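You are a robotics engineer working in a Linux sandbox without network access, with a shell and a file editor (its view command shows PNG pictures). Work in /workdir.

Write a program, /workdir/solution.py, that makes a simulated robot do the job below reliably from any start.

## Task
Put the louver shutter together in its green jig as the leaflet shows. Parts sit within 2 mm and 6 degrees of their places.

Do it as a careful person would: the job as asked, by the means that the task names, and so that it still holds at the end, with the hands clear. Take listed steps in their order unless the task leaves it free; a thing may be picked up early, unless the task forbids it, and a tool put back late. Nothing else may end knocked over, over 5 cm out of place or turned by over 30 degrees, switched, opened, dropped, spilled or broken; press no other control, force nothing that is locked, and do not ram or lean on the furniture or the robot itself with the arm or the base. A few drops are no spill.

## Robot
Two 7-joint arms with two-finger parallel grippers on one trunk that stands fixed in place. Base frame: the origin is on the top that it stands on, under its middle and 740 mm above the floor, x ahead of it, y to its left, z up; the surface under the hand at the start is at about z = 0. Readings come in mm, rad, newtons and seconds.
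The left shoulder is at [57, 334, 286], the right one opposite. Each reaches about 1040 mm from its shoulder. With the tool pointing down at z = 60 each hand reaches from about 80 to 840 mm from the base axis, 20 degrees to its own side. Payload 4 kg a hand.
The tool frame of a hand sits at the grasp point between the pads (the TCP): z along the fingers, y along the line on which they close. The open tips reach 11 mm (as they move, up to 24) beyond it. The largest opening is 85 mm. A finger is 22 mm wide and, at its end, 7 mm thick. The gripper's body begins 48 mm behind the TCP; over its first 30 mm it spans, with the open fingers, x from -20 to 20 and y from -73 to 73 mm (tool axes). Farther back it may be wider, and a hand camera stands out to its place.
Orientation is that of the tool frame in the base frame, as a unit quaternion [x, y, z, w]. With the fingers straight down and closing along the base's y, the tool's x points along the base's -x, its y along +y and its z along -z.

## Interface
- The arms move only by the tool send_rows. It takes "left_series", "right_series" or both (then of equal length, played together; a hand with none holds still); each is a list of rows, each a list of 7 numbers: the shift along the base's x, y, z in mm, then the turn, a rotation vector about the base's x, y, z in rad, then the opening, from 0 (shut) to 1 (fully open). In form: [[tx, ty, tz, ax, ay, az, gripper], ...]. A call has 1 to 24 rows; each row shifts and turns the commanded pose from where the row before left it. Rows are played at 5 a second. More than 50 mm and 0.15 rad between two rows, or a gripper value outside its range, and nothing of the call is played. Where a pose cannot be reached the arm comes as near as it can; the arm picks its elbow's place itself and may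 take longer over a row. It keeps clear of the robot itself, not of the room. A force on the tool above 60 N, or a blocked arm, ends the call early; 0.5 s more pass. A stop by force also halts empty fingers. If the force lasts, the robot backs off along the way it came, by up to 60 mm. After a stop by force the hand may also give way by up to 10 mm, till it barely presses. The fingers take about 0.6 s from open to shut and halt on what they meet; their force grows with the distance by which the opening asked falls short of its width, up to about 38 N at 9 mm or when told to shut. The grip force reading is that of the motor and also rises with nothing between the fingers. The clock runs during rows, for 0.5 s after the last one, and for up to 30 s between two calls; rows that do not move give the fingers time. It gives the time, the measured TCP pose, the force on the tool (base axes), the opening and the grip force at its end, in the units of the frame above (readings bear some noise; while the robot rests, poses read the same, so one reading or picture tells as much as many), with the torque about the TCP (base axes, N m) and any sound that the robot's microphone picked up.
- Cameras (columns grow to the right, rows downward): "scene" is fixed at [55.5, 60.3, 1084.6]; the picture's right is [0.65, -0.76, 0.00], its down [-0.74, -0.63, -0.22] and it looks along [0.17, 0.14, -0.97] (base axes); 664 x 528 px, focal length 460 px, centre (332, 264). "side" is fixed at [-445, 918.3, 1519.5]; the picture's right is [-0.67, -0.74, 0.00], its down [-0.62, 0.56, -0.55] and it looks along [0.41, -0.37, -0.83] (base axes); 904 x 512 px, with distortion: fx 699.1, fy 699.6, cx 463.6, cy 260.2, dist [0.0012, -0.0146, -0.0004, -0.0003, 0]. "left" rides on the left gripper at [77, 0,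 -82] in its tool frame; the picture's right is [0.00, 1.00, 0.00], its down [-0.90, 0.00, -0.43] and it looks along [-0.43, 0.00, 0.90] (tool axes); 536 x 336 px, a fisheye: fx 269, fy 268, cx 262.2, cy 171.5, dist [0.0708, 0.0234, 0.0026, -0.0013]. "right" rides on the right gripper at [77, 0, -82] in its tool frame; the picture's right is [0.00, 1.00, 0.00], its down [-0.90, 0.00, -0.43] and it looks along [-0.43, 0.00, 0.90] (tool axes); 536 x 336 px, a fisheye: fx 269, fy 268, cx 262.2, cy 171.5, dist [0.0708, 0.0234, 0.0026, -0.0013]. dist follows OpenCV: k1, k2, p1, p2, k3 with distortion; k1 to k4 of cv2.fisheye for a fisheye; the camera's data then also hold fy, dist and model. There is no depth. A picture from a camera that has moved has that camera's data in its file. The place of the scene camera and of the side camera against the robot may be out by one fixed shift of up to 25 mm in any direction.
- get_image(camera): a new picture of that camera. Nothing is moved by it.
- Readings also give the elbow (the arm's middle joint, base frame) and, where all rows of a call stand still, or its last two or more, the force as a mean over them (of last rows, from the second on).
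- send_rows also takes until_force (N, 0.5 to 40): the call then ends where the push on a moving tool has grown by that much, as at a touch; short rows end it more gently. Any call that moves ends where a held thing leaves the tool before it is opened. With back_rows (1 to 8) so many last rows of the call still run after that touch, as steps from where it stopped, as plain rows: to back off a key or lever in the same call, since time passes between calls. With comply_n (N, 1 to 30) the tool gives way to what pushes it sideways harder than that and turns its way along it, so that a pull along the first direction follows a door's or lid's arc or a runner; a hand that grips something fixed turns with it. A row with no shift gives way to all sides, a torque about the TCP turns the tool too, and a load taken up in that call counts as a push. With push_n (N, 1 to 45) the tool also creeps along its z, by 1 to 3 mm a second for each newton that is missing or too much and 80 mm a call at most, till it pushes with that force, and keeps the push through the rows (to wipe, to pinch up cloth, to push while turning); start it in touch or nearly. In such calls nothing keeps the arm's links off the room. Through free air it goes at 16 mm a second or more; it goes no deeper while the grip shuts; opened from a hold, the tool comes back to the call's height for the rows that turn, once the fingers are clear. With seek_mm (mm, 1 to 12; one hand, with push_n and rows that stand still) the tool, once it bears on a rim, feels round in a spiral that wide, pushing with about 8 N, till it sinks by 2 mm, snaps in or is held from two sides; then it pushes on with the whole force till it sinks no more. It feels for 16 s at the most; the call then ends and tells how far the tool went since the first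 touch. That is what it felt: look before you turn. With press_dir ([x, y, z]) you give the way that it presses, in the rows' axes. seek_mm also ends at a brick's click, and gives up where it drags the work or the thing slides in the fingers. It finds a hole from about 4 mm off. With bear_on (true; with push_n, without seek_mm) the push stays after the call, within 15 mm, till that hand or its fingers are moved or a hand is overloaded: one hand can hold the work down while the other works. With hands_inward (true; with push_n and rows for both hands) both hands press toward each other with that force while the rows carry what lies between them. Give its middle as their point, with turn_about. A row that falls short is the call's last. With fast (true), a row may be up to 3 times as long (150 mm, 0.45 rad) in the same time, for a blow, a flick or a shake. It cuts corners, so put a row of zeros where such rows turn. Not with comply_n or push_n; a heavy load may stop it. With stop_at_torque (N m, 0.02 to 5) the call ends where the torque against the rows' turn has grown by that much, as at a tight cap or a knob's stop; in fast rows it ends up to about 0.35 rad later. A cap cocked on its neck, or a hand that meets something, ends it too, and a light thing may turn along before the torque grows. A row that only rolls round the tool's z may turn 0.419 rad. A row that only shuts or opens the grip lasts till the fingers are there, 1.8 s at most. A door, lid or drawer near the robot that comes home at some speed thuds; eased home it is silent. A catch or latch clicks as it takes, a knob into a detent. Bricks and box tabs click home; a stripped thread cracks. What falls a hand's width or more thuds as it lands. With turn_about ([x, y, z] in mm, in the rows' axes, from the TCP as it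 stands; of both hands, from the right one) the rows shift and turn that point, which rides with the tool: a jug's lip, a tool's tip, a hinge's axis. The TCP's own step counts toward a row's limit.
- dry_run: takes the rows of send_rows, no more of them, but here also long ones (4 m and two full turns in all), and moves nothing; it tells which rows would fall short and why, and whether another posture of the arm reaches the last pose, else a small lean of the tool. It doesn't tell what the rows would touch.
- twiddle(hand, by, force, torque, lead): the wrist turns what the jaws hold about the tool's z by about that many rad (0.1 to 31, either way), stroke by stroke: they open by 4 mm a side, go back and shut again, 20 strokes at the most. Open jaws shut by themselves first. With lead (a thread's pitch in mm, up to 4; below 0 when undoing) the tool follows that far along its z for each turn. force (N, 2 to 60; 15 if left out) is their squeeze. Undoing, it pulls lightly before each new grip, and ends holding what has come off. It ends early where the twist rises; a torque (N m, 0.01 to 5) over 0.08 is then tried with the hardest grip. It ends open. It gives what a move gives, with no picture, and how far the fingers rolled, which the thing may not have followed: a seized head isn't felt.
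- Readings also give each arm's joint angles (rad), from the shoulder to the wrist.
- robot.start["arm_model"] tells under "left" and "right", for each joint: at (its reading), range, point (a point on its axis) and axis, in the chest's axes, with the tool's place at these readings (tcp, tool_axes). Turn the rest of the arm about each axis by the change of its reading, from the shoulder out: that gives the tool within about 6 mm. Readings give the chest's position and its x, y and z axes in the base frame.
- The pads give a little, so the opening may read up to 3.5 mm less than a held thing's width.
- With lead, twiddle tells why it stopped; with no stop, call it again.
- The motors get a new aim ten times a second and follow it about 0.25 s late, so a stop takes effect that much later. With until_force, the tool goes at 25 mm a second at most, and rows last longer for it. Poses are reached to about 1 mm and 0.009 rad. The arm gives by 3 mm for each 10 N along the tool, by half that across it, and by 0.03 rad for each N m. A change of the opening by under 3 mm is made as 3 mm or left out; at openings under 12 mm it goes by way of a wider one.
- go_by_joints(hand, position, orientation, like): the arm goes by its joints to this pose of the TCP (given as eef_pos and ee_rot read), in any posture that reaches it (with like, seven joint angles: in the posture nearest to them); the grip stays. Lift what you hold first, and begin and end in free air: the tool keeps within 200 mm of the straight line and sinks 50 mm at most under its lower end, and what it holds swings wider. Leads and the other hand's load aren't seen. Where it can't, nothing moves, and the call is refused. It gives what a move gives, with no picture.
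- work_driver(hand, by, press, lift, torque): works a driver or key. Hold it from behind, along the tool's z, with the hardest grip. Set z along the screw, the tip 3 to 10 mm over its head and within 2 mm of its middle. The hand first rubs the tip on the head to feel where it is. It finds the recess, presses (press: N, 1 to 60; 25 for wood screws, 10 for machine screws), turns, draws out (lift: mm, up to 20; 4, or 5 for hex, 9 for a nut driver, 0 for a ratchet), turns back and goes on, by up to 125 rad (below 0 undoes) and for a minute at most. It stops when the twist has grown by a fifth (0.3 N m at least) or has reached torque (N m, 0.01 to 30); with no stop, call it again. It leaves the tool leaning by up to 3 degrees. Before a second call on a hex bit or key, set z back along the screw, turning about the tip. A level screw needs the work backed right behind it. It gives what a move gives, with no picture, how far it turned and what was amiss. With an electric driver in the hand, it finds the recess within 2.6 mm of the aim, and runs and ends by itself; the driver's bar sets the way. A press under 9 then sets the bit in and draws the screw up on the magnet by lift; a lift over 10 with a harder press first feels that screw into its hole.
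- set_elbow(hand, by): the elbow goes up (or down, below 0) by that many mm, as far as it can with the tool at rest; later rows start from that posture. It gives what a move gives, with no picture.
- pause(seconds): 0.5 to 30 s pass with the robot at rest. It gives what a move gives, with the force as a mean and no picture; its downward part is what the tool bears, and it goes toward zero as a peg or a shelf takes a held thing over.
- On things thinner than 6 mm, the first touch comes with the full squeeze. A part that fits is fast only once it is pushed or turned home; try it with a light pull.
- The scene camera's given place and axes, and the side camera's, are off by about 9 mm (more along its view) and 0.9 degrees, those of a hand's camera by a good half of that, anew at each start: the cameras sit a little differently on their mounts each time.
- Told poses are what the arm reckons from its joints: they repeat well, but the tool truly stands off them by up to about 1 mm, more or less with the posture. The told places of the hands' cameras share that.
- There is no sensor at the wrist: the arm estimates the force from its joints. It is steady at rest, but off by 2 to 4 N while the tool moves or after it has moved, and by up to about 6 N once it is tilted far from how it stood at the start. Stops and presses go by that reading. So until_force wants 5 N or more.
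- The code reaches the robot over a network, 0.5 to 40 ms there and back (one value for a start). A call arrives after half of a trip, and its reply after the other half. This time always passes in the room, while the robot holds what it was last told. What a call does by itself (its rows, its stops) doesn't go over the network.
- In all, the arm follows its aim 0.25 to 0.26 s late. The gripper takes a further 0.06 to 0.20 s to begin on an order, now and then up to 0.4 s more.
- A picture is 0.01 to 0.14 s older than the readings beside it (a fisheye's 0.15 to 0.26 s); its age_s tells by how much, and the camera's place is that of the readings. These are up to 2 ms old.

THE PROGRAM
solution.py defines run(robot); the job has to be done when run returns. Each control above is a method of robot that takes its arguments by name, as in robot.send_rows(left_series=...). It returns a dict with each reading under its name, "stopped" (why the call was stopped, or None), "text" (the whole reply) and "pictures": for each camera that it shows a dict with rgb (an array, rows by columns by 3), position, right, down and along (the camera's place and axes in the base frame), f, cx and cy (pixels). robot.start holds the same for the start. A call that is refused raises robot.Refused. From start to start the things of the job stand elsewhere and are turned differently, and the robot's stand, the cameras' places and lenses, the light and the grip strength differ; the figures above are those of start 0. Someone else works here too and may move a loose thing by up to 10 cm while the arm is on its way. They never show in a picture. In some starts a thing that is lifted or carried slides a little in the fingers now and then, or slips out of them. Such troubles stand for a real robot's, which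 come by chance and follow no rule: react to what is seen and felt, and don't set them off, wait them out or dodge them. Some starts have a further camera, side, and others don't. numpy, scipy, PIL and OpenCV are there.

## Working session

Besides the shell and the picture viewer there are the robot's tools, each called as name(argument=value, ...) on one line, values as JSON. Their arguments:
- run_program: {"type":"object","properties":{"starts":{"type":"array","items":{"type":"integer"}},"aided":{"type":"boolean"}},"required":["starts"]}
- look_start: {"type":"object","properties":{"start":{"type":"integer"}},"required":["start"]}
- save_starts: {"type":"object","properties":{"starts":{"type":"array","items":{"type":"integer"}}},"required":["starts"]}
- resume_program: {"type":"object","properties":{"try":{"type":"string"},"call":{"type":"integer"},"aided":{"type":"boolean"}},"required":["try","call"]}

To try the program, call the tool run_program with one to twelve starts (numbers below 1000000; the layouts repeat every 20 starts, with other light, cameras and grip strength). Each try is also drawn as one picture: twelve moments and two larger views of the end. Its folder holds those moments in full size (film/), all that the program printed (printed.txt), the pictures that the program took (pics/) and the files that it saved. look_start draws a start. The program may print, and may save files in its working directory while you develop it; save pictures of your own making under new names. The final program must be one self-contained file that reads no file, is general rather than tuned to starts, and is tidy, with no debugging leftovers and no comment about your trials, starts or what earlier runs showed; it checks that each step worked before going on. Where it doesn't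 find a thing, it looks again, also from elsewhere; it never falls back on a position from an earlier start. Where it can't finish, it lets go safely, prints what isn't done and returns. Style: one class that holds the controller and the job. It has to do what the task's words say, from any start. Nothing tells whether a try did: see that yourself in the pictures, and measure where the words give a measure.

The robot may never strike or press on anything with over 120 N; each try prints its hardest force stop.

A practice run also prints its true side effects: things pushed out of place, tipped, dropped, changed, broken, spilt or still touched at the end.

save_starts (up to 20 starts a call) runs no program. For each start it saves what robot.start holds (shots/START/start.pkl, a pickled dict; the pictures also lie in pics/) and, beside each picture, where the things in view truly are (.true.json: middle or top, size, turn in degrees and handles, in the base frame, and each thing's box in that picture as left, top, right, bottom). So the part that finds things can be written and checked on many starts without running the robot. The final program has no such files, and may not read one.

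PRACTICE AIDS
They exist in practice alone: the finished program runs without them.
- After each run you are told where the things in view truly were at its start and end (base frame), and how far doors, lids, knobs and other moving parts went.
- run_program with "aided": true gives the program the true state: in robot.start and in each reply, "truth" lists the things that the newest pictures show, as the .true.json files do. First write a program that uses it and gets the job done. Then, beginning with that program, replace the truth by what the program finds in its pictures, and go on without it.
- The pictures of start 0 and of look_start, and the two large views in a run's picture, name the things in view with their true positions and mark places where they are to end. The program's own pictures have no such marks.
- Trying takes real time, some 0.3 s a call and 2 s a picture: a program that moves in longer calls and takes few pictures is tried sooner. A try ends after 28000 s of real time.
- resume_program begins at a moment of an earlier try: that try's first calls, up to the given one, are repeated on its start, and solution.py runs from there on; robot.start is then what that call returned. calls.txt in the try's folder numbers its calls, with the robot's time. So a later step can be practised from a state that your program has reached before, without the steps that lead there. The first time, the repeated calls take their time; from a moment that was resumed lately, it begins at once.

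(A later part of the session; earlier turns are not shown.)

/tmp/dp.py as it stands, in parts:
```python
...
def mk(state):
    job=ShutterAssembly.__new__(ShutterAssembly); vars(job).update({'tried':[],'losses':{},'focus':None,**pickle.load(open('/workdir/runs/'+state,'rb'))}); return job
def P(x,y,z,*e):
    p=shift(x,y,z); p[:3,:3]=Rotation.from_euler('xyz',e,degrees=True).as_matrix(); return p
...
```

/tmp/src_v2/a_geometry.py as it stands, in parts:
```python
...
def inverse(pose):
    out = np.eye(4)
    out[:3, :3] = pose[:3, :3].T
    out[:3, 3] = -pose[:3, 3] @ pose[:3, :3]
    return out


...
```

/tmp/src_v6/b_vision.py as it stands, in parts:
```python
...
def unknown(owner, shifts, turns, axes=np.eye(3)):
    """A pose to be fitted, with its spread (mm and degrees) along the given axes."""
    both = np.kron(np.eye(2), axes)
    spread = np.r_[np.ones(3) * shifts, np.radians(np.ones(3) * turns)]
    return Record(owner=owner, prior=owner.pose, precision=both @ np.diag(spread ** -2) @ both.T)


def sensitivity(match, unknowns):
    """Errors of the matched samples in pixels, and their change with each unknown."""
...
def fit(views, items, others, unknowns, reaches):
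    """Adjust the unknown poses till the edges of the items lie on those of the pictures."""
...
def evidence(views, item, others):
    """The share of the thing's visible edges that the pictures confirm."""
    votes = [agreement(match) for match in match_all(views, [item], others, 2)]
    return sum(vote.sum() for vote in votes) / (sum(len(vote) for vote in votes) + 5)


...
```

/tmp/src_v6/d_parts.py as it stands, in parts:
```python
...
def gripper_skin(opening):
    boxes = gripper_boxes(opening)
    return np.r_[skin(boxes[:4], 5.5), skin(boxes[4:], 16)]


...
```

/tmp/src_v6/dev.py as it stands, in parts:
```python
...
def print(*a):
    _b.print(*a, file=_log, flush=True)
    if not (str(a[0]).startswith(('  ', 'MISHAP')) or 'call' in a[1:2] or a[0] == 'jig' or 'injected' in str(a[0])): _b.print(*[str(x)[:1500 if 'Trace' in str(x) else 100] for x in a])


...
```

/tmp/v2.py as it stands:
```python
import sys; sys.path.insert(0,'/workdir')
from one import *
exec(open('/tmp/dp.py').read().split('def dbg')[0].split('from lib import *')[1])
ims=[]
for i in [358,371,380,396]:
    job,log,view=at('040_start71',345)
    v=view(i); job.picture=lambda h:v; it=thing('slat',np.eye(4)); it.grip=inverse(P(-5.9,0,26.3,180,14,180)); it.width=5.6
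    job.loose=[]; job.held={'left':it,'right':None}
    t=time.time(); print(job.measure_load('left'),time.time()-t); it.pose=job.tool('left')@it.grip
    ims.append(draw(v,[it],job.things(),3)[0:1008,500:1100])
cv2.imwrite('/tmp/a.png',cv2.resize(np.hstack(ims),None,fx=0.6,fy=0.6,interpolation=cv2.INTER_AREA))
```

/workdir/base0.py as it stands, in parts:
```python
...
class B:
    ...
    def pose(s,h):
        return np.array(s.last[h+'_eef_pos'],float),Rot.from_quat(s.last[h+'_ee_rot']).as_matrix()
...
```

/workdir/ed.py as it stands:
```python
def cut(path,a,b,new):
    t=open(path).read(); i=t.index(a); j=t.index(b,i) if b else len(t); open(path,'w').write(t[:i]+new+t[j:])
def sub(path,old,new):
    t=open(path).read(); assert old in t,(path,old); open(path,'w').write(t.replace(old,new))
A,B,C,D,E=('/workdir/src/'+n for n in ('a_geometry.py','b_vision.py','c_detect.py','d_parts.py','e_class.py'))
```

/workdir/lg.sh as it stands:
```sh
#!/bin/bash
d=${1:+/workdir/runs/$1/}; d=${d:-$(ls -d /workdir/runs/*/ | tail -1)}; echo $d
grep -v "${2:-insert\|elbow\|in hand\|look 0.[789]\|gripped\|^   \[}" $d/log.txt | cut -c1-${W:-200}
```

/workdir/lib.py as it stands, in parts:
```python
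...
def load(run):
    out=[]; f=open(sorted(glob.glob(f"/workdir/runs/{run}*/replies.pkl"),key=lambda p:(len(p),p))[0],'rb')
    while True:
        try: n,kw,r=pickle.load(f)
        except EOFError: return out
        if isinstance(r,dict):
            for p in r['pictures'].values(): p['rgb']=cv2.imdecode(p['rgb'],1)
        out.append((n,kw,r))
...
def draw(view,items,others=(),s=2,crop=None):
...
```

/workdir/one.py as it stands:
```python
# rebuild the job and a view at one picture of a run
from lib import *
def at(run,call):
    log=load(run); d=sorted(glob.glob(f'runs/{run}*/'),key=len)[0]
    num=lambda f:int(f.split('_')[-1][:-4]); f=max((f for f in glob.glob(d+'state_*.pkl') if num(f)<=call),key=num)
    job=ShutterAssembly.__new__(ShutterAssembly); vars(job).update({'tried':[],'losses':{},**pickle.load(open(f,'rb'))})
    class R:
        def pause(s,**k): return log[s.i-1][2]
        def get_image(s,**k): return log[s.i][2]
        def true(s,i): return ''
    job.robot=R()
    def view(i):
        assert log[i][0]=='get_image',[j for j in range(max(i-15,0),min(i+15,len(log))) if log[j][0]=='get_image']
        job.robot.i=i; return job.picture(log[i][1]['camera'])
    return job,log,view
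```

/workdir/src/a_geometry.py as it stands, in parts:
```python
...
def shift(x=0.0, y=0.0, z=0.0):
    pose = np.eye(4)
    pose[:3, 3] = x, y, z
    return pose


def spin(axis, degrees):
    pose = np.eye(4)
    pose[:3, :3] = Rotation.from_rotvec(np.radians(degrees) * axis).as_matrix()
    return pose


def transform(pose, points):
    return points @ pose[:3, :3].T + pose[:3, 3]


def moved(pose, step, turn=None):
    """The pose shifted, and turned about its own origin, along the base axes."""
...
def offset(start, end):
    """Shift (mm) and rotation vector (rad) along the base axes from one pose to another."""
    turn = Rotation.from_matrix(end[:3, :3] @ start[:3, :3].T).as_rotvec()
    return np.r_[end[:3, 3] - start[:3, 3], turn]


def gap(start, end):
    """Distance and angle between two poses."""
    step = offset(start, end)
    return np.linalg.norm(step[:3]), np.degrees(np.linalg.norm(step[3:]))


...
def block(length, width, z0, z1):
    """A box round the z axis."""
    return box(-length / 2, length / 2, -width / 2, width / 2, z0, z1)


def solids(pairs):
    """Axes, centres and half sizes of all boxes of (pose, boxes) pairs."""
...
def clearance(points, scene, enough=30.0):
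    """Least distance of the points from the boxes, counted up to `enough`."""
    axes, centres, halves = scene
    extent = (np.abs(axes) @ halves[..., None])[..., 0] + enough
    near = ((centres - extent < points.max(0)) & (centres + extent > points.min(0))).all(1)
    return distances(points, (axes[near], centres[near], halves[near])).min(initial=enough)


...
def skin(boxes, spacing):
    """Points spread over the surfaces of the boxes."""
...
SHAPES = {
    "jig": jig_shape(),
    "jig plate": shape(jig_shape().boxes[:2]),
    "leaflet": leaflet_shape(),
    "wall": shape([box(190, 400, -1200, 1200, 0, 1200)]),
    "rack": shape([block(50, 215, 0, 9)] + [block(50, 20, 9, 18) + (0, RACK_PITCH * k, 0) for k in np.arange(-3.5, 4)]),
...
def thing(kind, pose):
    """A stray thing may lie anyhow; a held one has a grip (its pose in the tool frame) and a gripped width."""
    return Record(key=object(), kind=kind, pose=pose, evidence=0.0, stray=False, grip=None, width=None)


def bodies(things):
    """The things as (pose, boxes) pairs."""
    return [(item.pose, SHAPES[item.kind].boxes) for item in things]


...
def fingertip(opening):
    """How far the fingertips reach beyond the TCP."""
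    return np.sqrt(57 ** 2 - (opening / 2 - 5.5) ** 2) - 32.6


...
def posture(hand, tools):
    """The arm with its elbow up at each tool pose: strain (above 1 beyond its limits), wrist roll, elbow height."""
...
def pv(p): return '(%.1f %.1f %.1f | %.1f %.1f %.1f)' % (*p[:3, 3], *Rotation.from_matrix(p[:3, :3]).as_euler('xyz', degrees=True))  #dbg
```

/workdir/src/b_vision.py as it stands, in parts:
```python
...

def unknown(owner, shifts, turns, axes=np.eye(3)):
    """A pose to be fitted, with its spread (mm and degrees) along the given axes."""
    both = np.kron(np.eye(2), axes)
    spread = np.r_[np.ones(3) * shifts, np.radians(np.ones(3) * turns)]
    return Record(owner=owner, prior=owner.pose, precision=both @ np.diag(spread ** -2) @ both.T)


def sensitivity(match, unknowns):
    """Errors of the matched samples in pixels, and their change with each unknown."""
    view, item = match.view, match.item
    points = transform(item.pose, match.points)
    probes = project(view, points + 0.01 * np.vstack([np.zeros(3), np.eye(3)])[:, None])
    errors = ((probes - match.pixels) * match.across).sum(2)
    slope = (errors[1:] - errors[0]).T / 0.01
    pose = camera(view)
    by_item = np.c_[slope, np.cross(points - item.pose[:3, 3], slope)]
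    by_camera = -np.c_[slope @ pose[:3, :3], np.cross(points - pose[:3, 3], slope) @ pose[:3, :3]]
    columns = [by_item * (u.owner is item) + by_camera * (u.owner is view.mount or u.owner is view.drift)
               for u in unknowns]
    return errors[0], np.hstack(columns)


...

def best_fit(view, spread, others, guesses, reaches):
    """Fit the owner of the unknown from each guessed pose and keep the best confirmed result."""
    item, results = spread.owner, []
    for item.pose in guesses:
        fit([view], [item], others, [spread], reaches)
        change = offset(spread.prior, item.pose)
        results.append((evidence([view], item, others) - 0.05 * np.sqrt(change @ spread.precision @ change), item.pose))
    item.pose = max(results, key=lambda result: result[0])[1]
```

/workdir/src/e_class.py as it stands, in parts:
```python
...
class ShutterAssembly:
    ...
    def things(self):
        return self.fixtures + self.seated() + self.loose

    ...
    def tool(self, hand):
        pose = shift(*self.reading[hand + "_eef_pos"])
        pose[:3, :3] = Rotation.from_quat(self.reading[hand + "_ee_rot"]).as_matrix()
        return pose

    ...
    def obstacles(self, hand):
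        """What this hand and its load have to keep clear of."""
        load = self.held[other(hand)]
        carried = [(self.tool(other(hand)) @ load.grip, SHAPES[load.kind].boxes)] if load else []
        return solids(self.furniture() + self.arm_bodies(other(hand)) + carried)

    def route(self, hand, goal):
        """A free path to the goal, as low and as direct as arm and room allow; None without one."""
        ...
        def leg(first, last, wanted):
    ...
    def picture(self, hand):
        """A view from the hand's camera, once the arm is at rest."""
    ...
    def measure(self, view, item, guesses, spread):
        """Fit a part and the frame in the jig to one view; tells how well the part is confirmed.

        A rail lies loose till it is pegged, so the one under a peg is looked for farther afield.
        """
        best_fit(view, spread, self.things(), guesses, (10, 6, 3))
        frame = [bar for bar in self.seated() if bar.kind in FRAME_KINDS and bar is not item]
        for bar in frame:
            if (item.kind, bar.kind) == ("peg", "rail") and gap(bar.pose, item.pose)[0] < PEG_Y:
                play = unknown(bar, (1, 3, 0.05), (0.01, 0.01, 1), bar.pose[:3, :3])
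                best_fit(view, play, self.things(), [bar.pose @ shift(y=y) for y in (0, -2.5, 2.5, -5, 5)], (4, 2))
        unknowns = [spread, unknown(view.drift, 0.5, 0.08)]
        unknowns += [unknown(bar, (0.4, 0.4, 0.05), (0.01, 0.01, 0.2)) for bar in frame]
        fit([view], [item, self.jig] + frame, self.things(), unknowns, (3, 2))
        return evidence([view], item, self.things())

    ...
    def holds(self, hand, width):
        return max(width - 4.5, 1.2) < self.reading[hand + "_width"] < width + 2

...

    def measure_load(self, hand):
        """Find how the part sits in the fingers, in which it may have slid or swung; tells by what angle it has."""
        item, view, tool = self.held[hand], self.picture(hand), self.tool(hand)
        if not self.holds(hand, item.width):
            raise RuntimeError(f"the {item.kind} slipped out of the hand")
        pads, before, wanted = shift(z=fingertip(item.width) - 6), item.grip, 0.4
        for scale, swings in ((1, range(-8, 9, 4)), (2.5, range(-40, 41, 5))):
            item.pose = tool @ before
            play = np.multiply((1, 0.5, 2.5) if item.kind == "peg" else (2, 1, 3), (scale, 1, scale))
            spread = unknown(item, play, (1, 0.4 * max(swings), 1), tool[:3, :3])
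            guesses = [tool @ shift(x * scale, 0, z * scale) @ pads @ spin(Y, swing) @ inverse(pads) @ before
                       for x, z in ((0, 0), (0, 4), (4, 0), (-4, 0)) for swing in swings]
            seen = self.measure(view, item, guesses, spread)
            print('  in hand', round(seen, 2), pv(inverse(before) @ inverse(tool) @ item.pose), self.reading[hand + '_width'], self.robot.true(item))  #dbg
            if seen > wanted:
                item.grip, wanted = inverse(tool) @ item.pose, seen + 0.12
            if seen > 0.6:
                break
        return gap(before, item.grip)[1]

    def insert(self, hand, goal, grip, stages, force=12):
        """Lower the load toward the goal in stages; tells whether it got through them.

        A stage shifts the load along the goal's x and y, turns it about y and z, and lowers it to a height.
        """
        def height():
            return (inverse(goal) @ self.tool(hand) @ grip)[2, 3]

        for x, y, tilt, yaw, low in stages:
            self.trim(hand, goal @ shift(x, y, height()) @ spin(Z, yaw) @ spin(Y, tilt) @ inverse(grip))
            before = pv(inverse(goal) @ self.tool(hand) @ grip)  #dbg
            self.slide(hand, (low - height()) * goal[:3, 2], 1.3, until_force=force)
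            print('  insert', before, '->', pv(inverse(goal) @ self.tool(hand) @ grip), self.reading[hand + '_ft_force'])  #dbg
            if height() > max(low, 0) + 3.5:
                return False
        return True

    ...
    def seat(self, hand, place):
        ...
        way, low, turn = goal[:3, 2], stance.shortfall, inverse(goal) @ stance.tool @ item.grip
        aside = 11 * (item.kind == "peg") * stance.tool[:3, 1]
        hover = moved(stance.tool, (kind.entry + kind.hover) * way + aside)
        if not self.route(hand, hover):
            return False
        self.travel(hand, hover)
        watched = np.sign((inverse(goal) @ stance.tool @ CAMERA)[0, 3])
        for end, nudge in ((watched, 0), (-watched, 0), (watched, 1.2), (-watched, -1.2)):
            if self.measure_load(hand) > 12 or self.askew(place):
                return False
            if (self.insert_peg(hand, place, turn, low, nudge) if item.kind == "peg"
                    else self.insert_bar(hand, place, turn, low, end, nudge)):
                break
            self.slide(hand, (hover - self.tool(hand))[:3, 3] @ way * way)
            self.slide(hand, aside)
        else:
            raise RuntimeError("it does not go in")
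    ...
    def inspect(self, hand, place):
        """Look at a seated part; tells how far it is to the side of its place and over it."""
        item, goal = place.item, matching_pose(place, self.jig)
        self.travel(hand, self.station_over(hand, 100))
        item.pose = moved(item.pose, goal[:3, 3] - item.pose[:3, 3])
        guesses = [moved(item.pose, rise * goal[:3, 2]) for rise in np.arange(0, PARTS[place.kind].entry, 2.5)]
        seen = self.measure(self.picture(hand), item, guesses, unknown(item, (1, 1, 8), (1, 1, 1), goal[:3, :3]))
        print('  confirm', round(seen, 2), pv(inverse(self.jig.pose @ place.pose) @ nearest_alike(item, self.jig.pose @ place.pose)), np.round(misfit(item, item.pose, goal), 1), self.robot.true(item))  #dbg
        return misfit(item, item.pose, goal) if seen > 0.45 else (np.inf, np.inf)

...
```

```bash
cd /workdir; W=200 ./lg.sh '' 'elbow\|stray\|flat\|askew' | head -50
```

```text
/workdir/runs/043_start71/
slat 2 call 341 left cost 0.4 0.3 grip (-5.9 0.0 26.3 | 180.0 14.0 180.0) 15.6  cpu 0.1
  look 0.78 (251.6 -303.3 22.1 | -0.0 -0.0 0.1) moved [-0.6  1.1 -0. ] true-est [ 0.4 -0.7 -0.1] tilt 90
  gripped 5.9 38.0 [0.7, -1.0, 0.8] (0.2 0.2 -0.2 | -0.0 -0.1 -0.2)
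  cross slat 0.89 true-est [-0.5 -0.3  0.5] tilt 92
  in hand 0.37 (-0.2 -0.2 4.8 | 0.1 -4.6 -0.0) 5.9 true-est [-2.7  0.4 -3.8] tilt 49
  in hand 0.63 (-1.6 -0.2 19.3 | -1.4 7.8 -0.9) 5.9 true-est [  1.5   0.8 -18.5] tilt 49
   [362] stopped in row 21 (left hand): the force on the tool changed by as much as was asked; the 
  insert (2.8 -0.8 67.2 | 0.1 -6.0 -0.2) -> (2.6 -0.3 47.9 | 0.2 -6.5 0.2) [0.0, 1.2, 4.0]
  in hand 0.62 (-0.8 -0.2 -5.6 | -0.3 1.1 -0.4) 5.9 true-est [  2.5   0.7 -12.7] tilt 48
  insert (-3.0 -0.6 61.1 | -0.2 5.9 -0.2) -> (-2.7 -1.4 29.7 | -0.3 6.2 -0.5) [2.4, -2.9, 3.9]
  insert (0.5 0.1 29.3 | 0.0 2.7 0.1) -> (0.3 0.2 26.4 | 0.1 1.9 -0.0) [-6.1, -3.5, 10.7]
  in hand 0.63 (0.4 -0.4 3.0 | -0.2 0.5 -0.1) 5.9 true-est [  2.1   1.6 -15.9] tilt 48
  insert (4.1 -0.1 60.3 | 0.1 -5.9 -0.3) -> (3.6 0.0 32.5 | 0.3 -6.8 0.1) [-1.6, -1.1, 9.4]
  in hand 0.65 (-1.5 1.0 -3.5 | 0.4 -6.1 0.5) 5.9 true-est [  3.3   0.5 -11.5] tilt 48
  insert (-4.1 -0.5 57.0 | 0.1 6.0 -0.0) -> (-4.0 -0.9 30.8 | 0.0 6.6 0.2) [2.4, -2.6, 7.7]
  insert (0.4 -0.2 31.8 | -0.2 2.9 0.3) -> (-1.3 -0.2 25.6 | 0.0 2.6 -0.1) [-4.1, 0.0, 8.2]
slat 2: it does not go in
MISHAP at call 396 left (286.2 -18.1 81.7 | 137.8 11.8 171.2) {'slat'}
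  in hand 0.64 (0.0 0.1 0.8 | -0.0 0.5 -0.1) 5.9 true-est [  2.2   0.1 -11.9] tilt 49
   [402] stopped in row 8 (left hand): the force on the tool changed by as much as was asked; the c
   [403] stopped in row 6 (left hand): the force on the tool changed by as much as was asked; the c
  gone slat (288.5 -12.4 14.3 | 39.8 2.0 4.1) 0.15
  adopted true-est [ 0.6  0.3 -0. ] tilt 0
slat 2 call 425 left cost 16.9 0.0 grip (25.0 22.0 0.0 | 90.0 0.0 -0.0) 36 MEET (410.0 210.0 85.0 | 148.5 16.9 169.6)(-8.3 -0.0 -26.6 | 0.0 -20.0 180.0) cpu 0.3
  look 0.7 (289.5 -10.1 42.6 | 90.0 0.3 4.4) moved [ 0.  -0.1 -0. ] true-est [ 0.5  0.4 -0.1] tilt 0
  gripped 26.1 40.4 [3.4, 0.9, -1.3] (-0.3 0.5 -0.1 | 0.1 -0.0 0.1)
  cross slat 0.69 true-est [ 1.3  0.6 -0.4] tilt 0
  in hand 0.67 (-1.2 0.2 0.2 | 0.0 0.1 -2.4) 26.1 true-est [ 2.   0.1 -0. ] tilt 60
  look 0.85 (409.2 208.8 82.8 | 148.7 16.6 169.8) moved [-1.8  0.1 -1.7] true-est [-0.1  0.8 -0.9] tilt 60
  gripped 5.9 38.8 [-0.1, 0.2, 1.0] (0.2 -0.6 0.2 | 0.1 -0.1 0.1)
  in hand 0.8 (-0.2 0.2 -0.6 | 0.2 0.1 -0.0) 5.9 true-est [-0.4 -0.5 -0.2] tilt 50
  insert (-3.1 -0.3 48.4 | 0.2 5.9 -0.1) -> (-3.5 0.4 28.3 | 0.2 5.9 -0.1) [-1.2, 3.5, -0.4]
  insert (1.0 -0.1 28.5 | -0.2 3.1 -0.1) -> (0.6 0.0 21.3 | -0.3 3.2 0.0) [-0.7, 2.4, 0.4]
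  insert (0.0 0.2 21.6 | 0.2 0.2 0.1) -> (0.2 -0.2 8.7 | 0.2 0.2 0.1) [-1.9, 0.4, -1.0]
  in hand 0.82 (-0.6 -0.2 -0.2 | 0.1 -0.4 0.1) 5.9 true-est [ 0.3  0.1 -0.4] tilt 50
  confirm 0.82 (-0.5 -0.2 -1.0 | -0.9 0.1 0.0) [ 0.5 -0.9] true-est [-0.6  0.2 -1. ] tilt 50
calls 475 real 119 cpu 17 robot t 749.2
```

```bash
cd /workdir; cat > /tmp/v3.py <<'EOF'
exec(open('/tmp/dp.py').read().split('def dbg')[0])
log=load('043_start71')
def at(state):
    job=mk(state)
    class R:
        def pause(s,**k): return log[s.i-1][2]
        def get_image(s,**k): return log[s.i][2]
        def true(s,i): return ''
    job.robot=R()
    def view(i): job.robot.i=i; return job.picture(log[i][1]['camera'])
    return job,view
idx=[i for i in range(60) if log[i][0]=='get_image']; print(idx)
ims=[]
for i in idx[2:5]:
    job,view=at('040_start71/state_341.pkl')
    v=view(i); job.picture=lambda h:v; it=thing('slat',np.eye(4)); it.grip=inverse(P(-5.9,0,26.3,180,14,180)); it.width=5.6
    job.loose=[]; job.held={'left':it,'right':None}; nom=job.tool('left')@it.grip
    t=min((t for t in log[i][2]['truth'] if 'slat' in t['name']),key=lambda t:np.linalg.norm(t['centre']-nom[:3,3]))
    print((t['centre']-nom[:3,3])@nom[:3,:3],{k:t[k] for k in t if k not in('name','box')})
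    print(job.measure_load('left')); it.pose=job.tool('left')@it.grip
    ims.append(draw(v,[it],job.things(),3)[0:1008,500:1100])
cv2.imwrite('/tmp/a.png',cv2.resize(np.hstack(ims),None,fx=0.7,fy=0.7,interpolation=cv2.INTER_AREA))
EOF
python3 /tmp/v3.py
```

```text
[5, 12, 16, 25, 37, 46]
[-2.61  0.18  0.83] {'centre': [284.0, -3.0, 65.0], 'size': [26.0, 137.0, 6.0], 'yaw': -58.0, 'tilt': 49, 'foot_top_z': [34.0, 95.0]}
  in hand 0.37 (-0.2 -0.3 4.9 | 0.1 -4.6 -0.0) 5.9 
  in hand 0.63 (-1.6 -0.2 19.3 | -1.4 7.8 -0.9) 5.9 
7.9238431329386865
[-2.67 -0.12  0.95] {'centre': [293.0, -4.0, 65.0], 'size': [26.0, 137.0, 6.0], 'yaw': -86.0, 'tilt': 48, 'foot_top_z': [52.0, 79.0]}
  in hand 0.47 (3.0 -1.0 5.3 | -0.3 3.8 -0.8) 5.9 
  in hand 0.57 (-4.0 1.0 3.3 | -0.9 18.0 -0.0) 5.9 
3.8583440571143393
[-2.82  0.27  0.75] {'centre': [292.0, 1.0, 63.0], 'size': [26.0, 137.0, 6.0], 'yaw': -69.0, 'tilt': 48, 'foot_top_z': [40.0, 86.0]}
  in hand 0.49 (2.5 -0.4 5.0 | 0.0 10.9 -0.5) 5.9 
  in hand 0.58 (-4.5 1.0 2.4 | -1.1 22.4 -0.0) 5.9 
10.931634898315592
```

View /tmp/a.png

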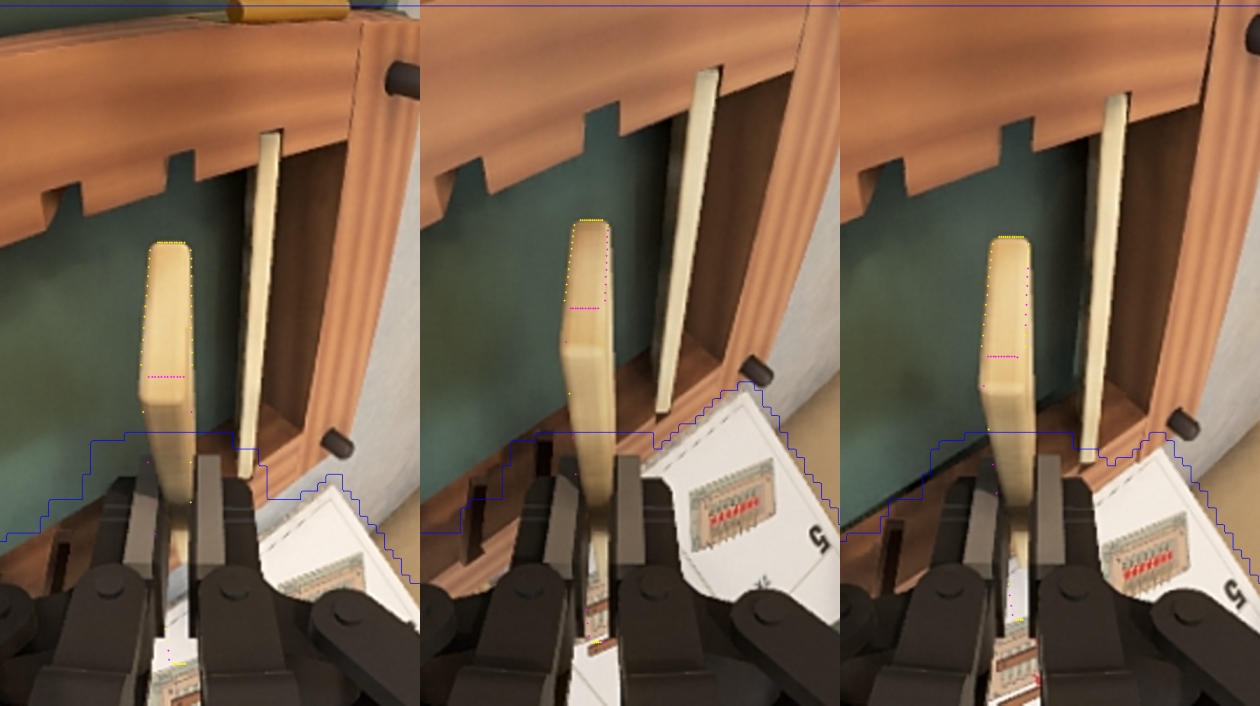

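```bash
cd /workdir; python3 - <<'EOF'
from ed import *
cut(B,'def unknown(owner, shifts','def sensitivity(','''def unknown(owner, shifts, turns, frame=None):
    """A pose to be fitted, with its spread (mm and degrees) at the origin of a frame and along its axes."""
    frame = shift(*owner.pose[:3, 3]) if frame is None else frame
    lever = np.cross(np.eye(3), (frame - owner.pose)[:3, 3]).T
    local = np.kron(np.eye(2), frame[:3, :3].T) @ np.block([[np.eye(3), lever], [np.zeros((3, 3)), np.eye(3)]])
    spread = np.r_[np.ones(3) * shifts, np.radians(np.ones(3) * turns)]
    return Record(owner=owner, prior=owner.pose, precision=local.T @ np.diag(spread ** -2) @ local)


''')
cut(E,'    def measure_load(self, hand):','    def insert(self, hand, goal','''    def measure_load(self, hand):
        """Find how the part sits in the fingers, in which it may have slid or swung; tells by what angle it has."""
        item, view, tool = self.held[hand], self.picture(hand), self.tool(hand)
        if not self.holds(hand, item.width):
            raise RuntimeError(f"the {item.kind} slipped out of the hand")
        pads, before, wanted = tool @ shift(z=fingertip(item.width) - 6), tool @ item.grip, 0.4
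        play = np.array((1, 0.5, 2.5) if item.kind == "peg" else (2, 1, 3))
        for scale, swing in ((1, 8), (1, 48), (2.5, 8)):
            item.pose = before
            spread = unknown(item, play * (scale, 1, scale), (1, 0.4 * swing, 1), pads)
            guesses = [pads @ shift(x * scale, 0, z * scale) @ spin(Y, angle) @ inverse(pads) @ before
                       for x, z in ((0, 0), (0, 4), (4, 0), (-4, 0)) for angle in range(-swing, swing + 1, 4)]
            seen = self.measure(view, item, guesses, spread)
            print('  in hand', round(seen, 2), pv(inverse(before) @ item.pose), self.reading[hand + '_width'], self.robot.true(item))  #dbg
            if seen > wanted:
                item.grip, wanted = inverse(tool) @ item.pose, seen + 0.12
            if seen > 0.6:
                break
        return gap(before, tool @ item.grip)[1]

''')
sub(E,"(0.01, 0.01, 1), bar.pose[:3, :3])","(0.01, 0.01, 1), bar.pose)")
sub(E,"(1, 1, 1), goal[:3, :3]))","(1, 1, 1), goal))")
EOF
grep -n "unknown(" src/*.py | cut -c1-170; python3 /tmp/v3.py; python3 /tmp/v2.py
```

```text
src/b_vision.py:142:def unknown(owner, shifts, turns, frame=None):
src/c_detect.py:114:    return unknown(item, (spread, spread, 0.05), (0.01, 0.01, spread))
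src/c_detect.py:213:            fit(near, [guess], known, [unknown(guess, 8, 12)], reaches)
src/c_detect.py:269:        fit(views, [guess], [jig], [unknown(guess, (20, 20, 0.1), (0.01, 0.01, 4))], (14, 7, 3))
src/e_class.py:210:        unknowns = [resting(self.jig, 20)] + [unknown(mount, 10, 1) for mount in self.mount.values()]
src/e_class.py:214:            unknowns += [unknown(view.drift, 0.4, 0.06) for view in views]
src/e_class.py:324:                play = unknown(bar, (1, 3, 0.05), (0.01, 0.01, 1), bar.pose)
src/e_class.py:326:        unknowns = [spread, unknown(view.drift, 0.5, 0.08)]
src/e_class.py:327:        unknowns += [unknown(bar, (0.4, 0.4, 0.05), (0.01, 0.01, 0.2)) for bar in frame]
src/e_class.py:544:        fit([view], [item], self.things(), [unknown(item, (2, 2, 1), 1)], (8, 4, 2))
src/e_class.py:552:        spread = unknown(item, (3, 3, 0.5), (0.7, 0.7, 3)) if item.stray else resting(item, 3)
src/e_class.py:588:        self.grasp(taker, item, stance_at(item.pose @ stance.tool, stance.width), 40, unknown(item, 1.5, 1))
src/e_class.py:631:            spread = unknown(item, play * (scale, 1, scale), (1, 0.4 * swing, 1), pads)
src/e_class.py:749:        seen = self.measure(self.picture(hand), item, guesses, unknown(item, (1, 1, 8), (1, 1, 1), goal))
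[5, 12, 16, 25, 37, 46]
[-2.61  0.18  0.83] {'centre': [284.0, -3.0, 65.0], 'size': [26.0, 137.0, 6.0], 'yaw': -58.0, 'tilt': 49, 'foot_top_z': [34.0, 95.0]}
  in hand 0.37 (-0.2 -0.3 4.9 | 0.1 -4.6 0.0) 5.9 
  in hand 0.56 (-2.2 -0.2 0.3 | 0.3 22.3 -0.5) 5.9 
  in hand 0.61 (-0.9 0.3 23.0 | -1.5 2.4 -0.4) 5.9 
22.27995683350852
[-2.67 -0.12  0.95] {'centre': [293.0, -4.0, 65.0], 'size': [26.0, 137.0, 6.0], 'yaw': -86.0, 'tilt': 48, 'foot_top_z': [52.0, 79.0]}
  in hand 0.53 (-0.2 -0.2 2.4 | 0.0 12.9 -0.5) 5.9 
  in hand 0.55 (-4.3 0.3 1.4 | -1.4 19.6 -0.6) 5.9 
  in hand 0.59 (-2.7 -0.3 13.2 | -1.2 8.5 -1.0) 5.9 
12.935085078635039
[-2.82  0.27  0.75] {'centre': [292.0, 1.0, 63.0], 'size': [26.0, 137.0, 6.0], 'yaw': -69.0, 'tilt': 48, 'foot_top_z': [40.0, 86.0]}
  in hand 0.5 (2.6 -0.5 4.8 | -0.4 10.8 -0.5) 5.9 
  in hand 0.54 (-4.1 0.8 1.2 | -0.8 22.6 -0.1) 5.9 
  in hand 0.61 (-1.2 0.1 21.6 | -1.7 2.1 -0.7) 5.9 
10.803171038740885
  in hand 0.31 (1.2 -0.5 -0.0 | 0.1 6.0 0.3) 5.9 
  in hand 0.49 (-10.0 0.3 4.2 | -0.3 35.2 -0.5) 5.9 
  in hand 0.41 (-2.4 0.1 12.5 | -0.0 2.1 0.5) 5.9 
35.20610224193634 1.0592503547668457
  in hand 0.33 (2.7 -0.5 5.7 | -0.2 0.5 0.5) 5.9 
  in hand 0.59 (-4.3 -0.1 -0.8 | 0.3 32.4 0.1) 5.9 
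  in hand 0.49 (5.6 -0.2 21.6 | -0.7 6.5 0.4) 5.9 
32.38694267637743 1.0715079307556152
  in hand 0.31 (-0.4 -0.8 -2.7 | -0.3 8.5 0.2) 5.9 
  in hand 0.67 (-3.2 -0.0 -1.0 | 0.2 31.7 -0.0) 5.9 
31.695246210142404 0.8882129192352295
  in hand 0.42 (6.1 -1.2 -2.7 | -0.5 -12.3 1.3) 5.9 
  in hand 0.59 (-1.3 -0.1 1.4 | 0.5 17.8 0.6) 5.9 
  in hand 0.59 (-1.7 0.3 17.9 | -0.9 5.4 0.8) 5.9 
17.772845529434168 1.0684864521026611
```

```bash
cd /workdir; python3 - <<'EOF'
from ed import *
cut(B,'def best_fit(view',None,'''def surprise(spread):
    """How much evidence it takes to believe that the unknown is as far from its prior as it now is."""
    change = offset(spread.prior, spread.owner.pose)
    return 0.05 * np.sqrt(change @ spread.precision @ change)


def best_fit(view, spread, others, guesses, reaches):
    """Fit the owner of the unknown from each guessed pose and keep the best confirmed result."""
    item, results = spread.owner, []
    for item.pose in guesses:
        fit([view], [item], others, [spread], reaches)
        results.append((evidence([view], item, others) - surprise(spread), item.pose))
    item.pose = max(results, key=lambda result: result[0])[1]
''')
sub(E,"tool @ item.grip, 0.4\n","tool @ item.grip, 0.33\n")
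sub(E,'''            if seen > wanted:
                item.grip, wanted = inverse(tool) @ item.pose, seen + 0.12
''','''            if seen - surprise(spread) > wanted:
                item.grip, wanted = inverse(tool) @ item.pose, seen - surprise(spread) + 0.03
''')
sub(E,"self.measure_load(hand) > 12","self.measure_load(hand) > 10")
EOF
python3 /tmp/v3.py | grep -v centre; python3 /tmp/v2.py | grep -v "in hand"; (time python3 /tmp/evs.py) 2>&1 | tail -22 | cut -c1-170;  python3 /tmp/evp.py 2>&1 | tail -9
```

```text
[5, 12, 16, 25, 37, 46]
  in hand 0.37 (-0.2 -0.3 4.9 | 0.1 -4.6 0.0) 5.9 
  in hand 0.56 (-2.2 -0.2 0.3 | 0.3 22.3 -0.5) 5.9 
  in hand 0.61 (-0.9 0.3 23.0 | -1.5 2.4 -0.4) 5.9 
22.27995683350852
  in hand 0.53 (-0.2 -0.2 2.4 | 0.0 12.9 -0.5) 5.9 
  in hand 0.55 (-4.3 0.3 1.4 | -1.4 19.6 -0.6) 5.9 
  in hand 0.59 (-2.7 -0.3 13.2 | -1.2 8.5 -1.0) 5.9 
19.65895002956786
  in hand 0.5 (2.6 -0.5 4.8 | -0.4 10.8 -0.5) 5.9 
  in hand 0.54 (-4.1 0.8 1.2 | -0.8 22.6 -0.1) 5.9 
  in hand 0.61 (-1.2 0.1 21.6 | -1.7 2.1 -0.7) 5.9 
22.599774701394185
0.0 1.0568256378173828
32.38694267637743 0.9845709800720215
31.695246210142404 0.8204030990600586
17.772845529434168 1.0003690719604492
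46 022_start8 292 right lean 14 [ 0.  -0.9 -3.6 -3.3  0.7 14. ] 0.65 (0.7 0.8 3.4 | 0.6 1.6 -0.4)
51 022_start8 403 right lean 14 [ 0.3  0.5 -3.6 -1.9  0.7 14. ] 0.66 (-1.6 -0.2 3.5 | -0.5 -1.0 -0.5)
52 022_start8 420 right lean 14 [-0.4  0.5 -4.8  0.5  0.7 14. ] 0.69 (-1.8 -0.5 4.7 | -0.1 -1.2 -0.4)
62 022_start8 670 right lean 14 [ 1.9 -0.7  0.4 -4.8  0.7 14. ] 0.68 (0.5 0.6 -1.0 | 0.2 -3.8 -1.1)
173 033_start25 794 left lean 14 [-3.7 -0.1 -0.7 -3.8  0.7 14. ] 0.74 (-3.7 -0.0 1.1 | 0.3 -6.8 -0.3)
174 033_start25 811 left lean 14 [-3.6  0.7  3.2 -1.6  0.6 14. ] 0.61 (-3.5 -0.1 -1.1 | -0.2 -2.7 -0.2)
180 033_start25 1129 left lean 14 [-1.1  0.3 -2.2 -2.3  0.8 14. ] 0.78 (-1.5 -0.2 2.3 | -0.8 -4.1 0.1)
183 033_start27 779 left lean 14 [ 0.5  0.8  3.4 -0.3  0.7 14. ] 0.7 (-0.1 -0.6 -0.9 | -0.6 -5.2 -0.1)
187 033_start27 992 left lean 14 [-0.6  0.1 -2.7  2.4  0.5 14. ] 0.54 (-0.9 -0.4 1.9 | -0.7 2.7 -0.0)
188 033_start27 1007 left lean 14 [-0.7  0.  -1.   4.3  0.8 14. ] 0.79 (-1.8 -0.2 -0.7 | 0.0 20.0 -0.0)
189 033_start27 1022 left lean 14 [-0.3 -0.  -0.1  6.   0.8 14. ] 0.81 (-2.1 -0.2 -0.9 | -0.1 20.7 -0.3)
190 033_start27 1041 left lean 14 [-0.8  0.1 -0.5  6.6  0.7 14. ] 0.75 (-2.0 -0.2 -0.8 | -0.1 20.6 -0.1)
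191 033_start27 1072 left lean 14 [ -2.    0.6   1.  -10.3   0.7  14. ] 0.67 (2.7 -0.2 0.6 | -0.0 11.2 -0.1)
192 033_start27 1086 left lean 14 [-2.8  0.4  4.3 12.   0.6 14. ] 0.61 (3.2 -0.4 -0.8 | -0.2 1.1 -0.3)
193 033_start27 1129 left lean 14 [-0.4  0.7  2.4 -1.5  0.6 14. ] 0.61 (0.3 -0.1 0.1 | -0.0 5.7 -0.0)
lean 14.0 173 mean [ 0.3   0.02  0.13 -0.55  0.77] sd [0.92 0.53 1.44 2.18 0.08] bad 4
lean 20.0 27 mean [-0.11 -0.09 -0.46 -0.43  0.75] sd [1.46 0.68 1.56 1.58 0.08] bad 2
lean 26.0 3 mean [-0.07 -0.76 -1.45  0.06  0.7 ] sd [0.74 0.27 0.72 1.18 0.01] bad 0

real	1m11.324s
user	1m9.459s
sys	0m2.057s
lean -15.0 8 
 mean [-6.09  0.13  0.73 -2.39  0.18 -0.07  0.86  0.24  0.35 11.5   0.11  0.73] 
 sd   [ 6.53  0.47  1.97  2.7   0.51  1.51  0.75  0.34  0.3  12.16  0.54  0.08]
lean 0.0 48 
 mean [-0.56  0.08  0.58 -0.26  0.1   0.49  0.04  0.02  0.04  0.94  0.07  0.78] 
 sd   [2.77 0.42 1.65 0.99 0.38 1.06 0.75 0.47 0.46 5.89 0.28 0.06]
lean 15.0 44 
 mean [-0.13  0.03  0.44 -0.03  0.08  0.44  0.27 -0.09  0.    0.31  0.17  0.86] 
 sd   [0.35 0.43 0.73 0.17 0.35 0.73 0.72 0.4  0.52 0.65 0.45 0.03]
```

```bash
cd /workdir; cat > /tmp/cl.py <<'EOF'
exec(open('/tmp/dp.py').read().split('def dbg')[0])
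log=load('040_start71'); job=mk('040_start71/state_341.pkl'); grip=inverse(P(-5.9,0,26.3,180,14,180))
job.loose=[t for t in job.loose if not (t.kind=='slat' and abs(t.pose[1,3]+304)<5)]
pts=transform(grip,skin(SHAPES['slat'].boxes,2))
for i in (355,356):
    job.reading=[log[j][2] for j in range(i-1,0,-1) if 'left_eef_pos' in log[j][2]][0]; t=job.tool('left')
    for r in log[i][1]['left_series']:
        best=[]
        for s in (0.25,0.5,0.75,1):
            q=moved(t,s*np.array(r[:3]),s*np.array(r[3:6])); best+=[(round(clearance(transform(q,pts),solids(bodies([k]))),1),k.kind) for k in job.things()]
        t=q; print(i,pv(t),min(best),round(transform(t,pts)[:,2].min(),1))
EOF
python3 /tmp/cl.py; grep -h "in hand" runs/0[234]*/log.txt | awk '{gsub(/[()|]/,""); if ($3>0.55 && ($8>7||$8<-7)) print FILENAME,$0}' | cut -c1-120 | head -30
```

```text
355 (245.9 -303.9 61.4 | 179.8 13.8 -179.7) (np.float64(0.3), 'rack') 21.8
355 (245.9 -303.9 74.3 | 179.8 13.8 -179.7) (np.float64(7.1), 'rack') 34.7
355 (245.9 -303.9 87.3 | 179.8 13.8 -179.7) (np.float64(20.0), 'rack') 47.7
356 (245.5 -303.5 87.7 | 179.8 13.7 -179.7) (np.float64(26.6), 'slat') 48.0
356 (248.4 -279.8 87.4 | 176.4 13.7 179.5) (np.float64(29.7), 'rack') 47.6
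356 (251.4 -256.1 87.1 | 173.0 13.6 178.6) (np.float64(29.5), 'rack') 47.4
356 (254.3 -232.4 86.8 | 169.6 13.5 177.8) (np.float64(29.8), 'rack') 47.3
356 (257.2 -208.7 86.5 | 166.2 13.4 177.0) (np.float64(17.5), 'rail') 47.3
356 (260.1 -185.0 86.2 | 162.8 13.2 176.1) (np.float64(5.8), 'peg') 47.5
356 (263.1 -161.4 85.9 | 159.4 13.0 175.3) (np.float64(-3.7), 'peg') 47.8
356 (266.0 -137.7 85.6 | 156.0 12.7 174.5) (np.float64(7.0), 'rail') 48.2
356 (268.9 -114.0 85.3 | 152.6 12.4 173.8) (np.float64(7.8), 'hinge stile') 48.8
356 (271.9 -90.3 85.0 | 149.2 12.0 173.0) (np.float64(8.3), 'hinge stile') 49.4
356 (274.8 -66.6 84.7 | 145.8 11.6 172.3) (np.float64(8.9), 'plain stile') 50.2
356 (277.7 -42.9 84.4 | 142.5 11.2 171.6) (np.float64(9.6), 'plain stile') 51.1
356 (280.6 -19.2 84.1 | 139.1 10.7 170.9) (np.float64(10.5), 'plain stile') 52.1
356 (280.6 -19.2 84.1 | 139.1 10.7 170.9) (np.float64(11.2), 'plain stile') 52.1
-   in hand 0.8 -0.2 0.1 0.4  -0.3 12.2 -0.3 5.9 
-   in hand 0.8 -0.1 -0.1 0.7  0.0 -10.5 -0.1 5.9 true-est [ 2.3 -0.3  1.3] tilt 50
-   in hand 0.85 0.2 -0.0 0.5  0.4 -9.9 -0.1 5.9 true-est [ 2.3 -0.3  1.7] tilt 49
-   in hand 0.57 -0.5 -0.3 -20.7  3.6 -8.3 -0.6 9.7 true-est [ -1.7  -1.8 -17.1] tilt 5
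-   in hand 0.68 -1.8 1.4 2.7  9.7 14.8 1.1 10.4 true-est [ 3.9 -1.7 -0.3] tilt 5
-   in hand 0.63 -1.6 -0.2 19.3  -1.4 7.8 -0.9 5.9 true-est [  1.5   0.8 -18.5] tilt 49
```

```bash
cd /workdir; cat > /tmp/cl2.py <<'EOF'
exec(open('/tmp/dp.py').read().split('def dbg')[0])
log=load('040_start71'); job=mk('040_start71/state_341.pkl'); grip=inverse(P(-5.9,0,26.3,180,14,180))
it=[t for t in job.loose if (t.kind=='slat' and abs(t.pose[1,3]+304)<5)][0]; job.loose=[t for t in job.loose if t is not it]
it.grip=grip; it.width=5.6; job.held={'left':it,'right':None}; job.opening['left']=0.0
job.reading=log[356][2]; goal=job.tool('left'); job.reading=log[355][2]; start=job.tool('left')
fw=find_way
def find_way(hand,start,goal,groups,leg):
    r=fw(hand,start,goal,groups,leg); print('wanted',leg.keywords,[sum(bool(leg(p,p)) for p in g) for g in groups],[len(g) for g in groups],r and len(r)); return r
t=time.time(); path=job.route('left',goal); print(time.time()-t)
pts=np.r_[gripper_skin(0.0),transform(grip,skin(SHAPES['slat'].boxes,9))]
for p in [start,goal]+[moved(start,z*Z) for z in (10,30,60)]+[moved(goal,z*Z) for z in (10,30,60)]:
    a=posture('left',p); print(pv(p),a.strain,a.roll,round(clearance(transform(p,pts),job.obstacles('left')),1))
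print([round(clearance(transform(p,pts),job.obstacles('left')),1) for p in path]); print(posture('left',path).strain)
EOF
python3 /tmp/cl2.py
```

```text
0.24200773239135742
(245.5 -303.5 87.7 | 179.8 13.7 -179.7) [0.33] [93.7] -16.1
(280.5 -19.5 84.2 | 139.0 10.7 170.7) [0.] [99.06] 11.3
(245.5 -303.5 97.7 | 179.8 13.7 -179.7) [0.35] [94.03] -17.9
(245.5 -303.5 117.7 | 179.8 13.7 -179.7) [0.38] [94.71] -21.5
(245.5 -303.5 147.7 | 179.8 13.7 -179.7) [0.45] [95.74] -26.9
(280.5 -19.5 94.2 | 139.0 10.7 170.7) [0.] [99.51] 21.3
(280.5 -19.5 114.2 | 139.0 10.7 170.7) [0.] [100.42] 30.0
(280.5 -19.5 144.2 | 139.0 10.7 170.7) [0.] [101.86] 30.0
[np.float64(-16.1), np.float64(-12.6), np.float64(-9.0), np.float64(-5.4), np.float64(-1.5), np.float64(2.4), np.float64(3.6), np.float64(7.8), np.float64(8.3), np.float64(8.9), np.float64(9.5), np.float64(10.3), np.float64(11.3), np.float64(11.3)]
[0.33 0.27 0.21 0.15 0.09 0.02 0.   0.   0.   0.   0.   0.   0.   0.  ]
```

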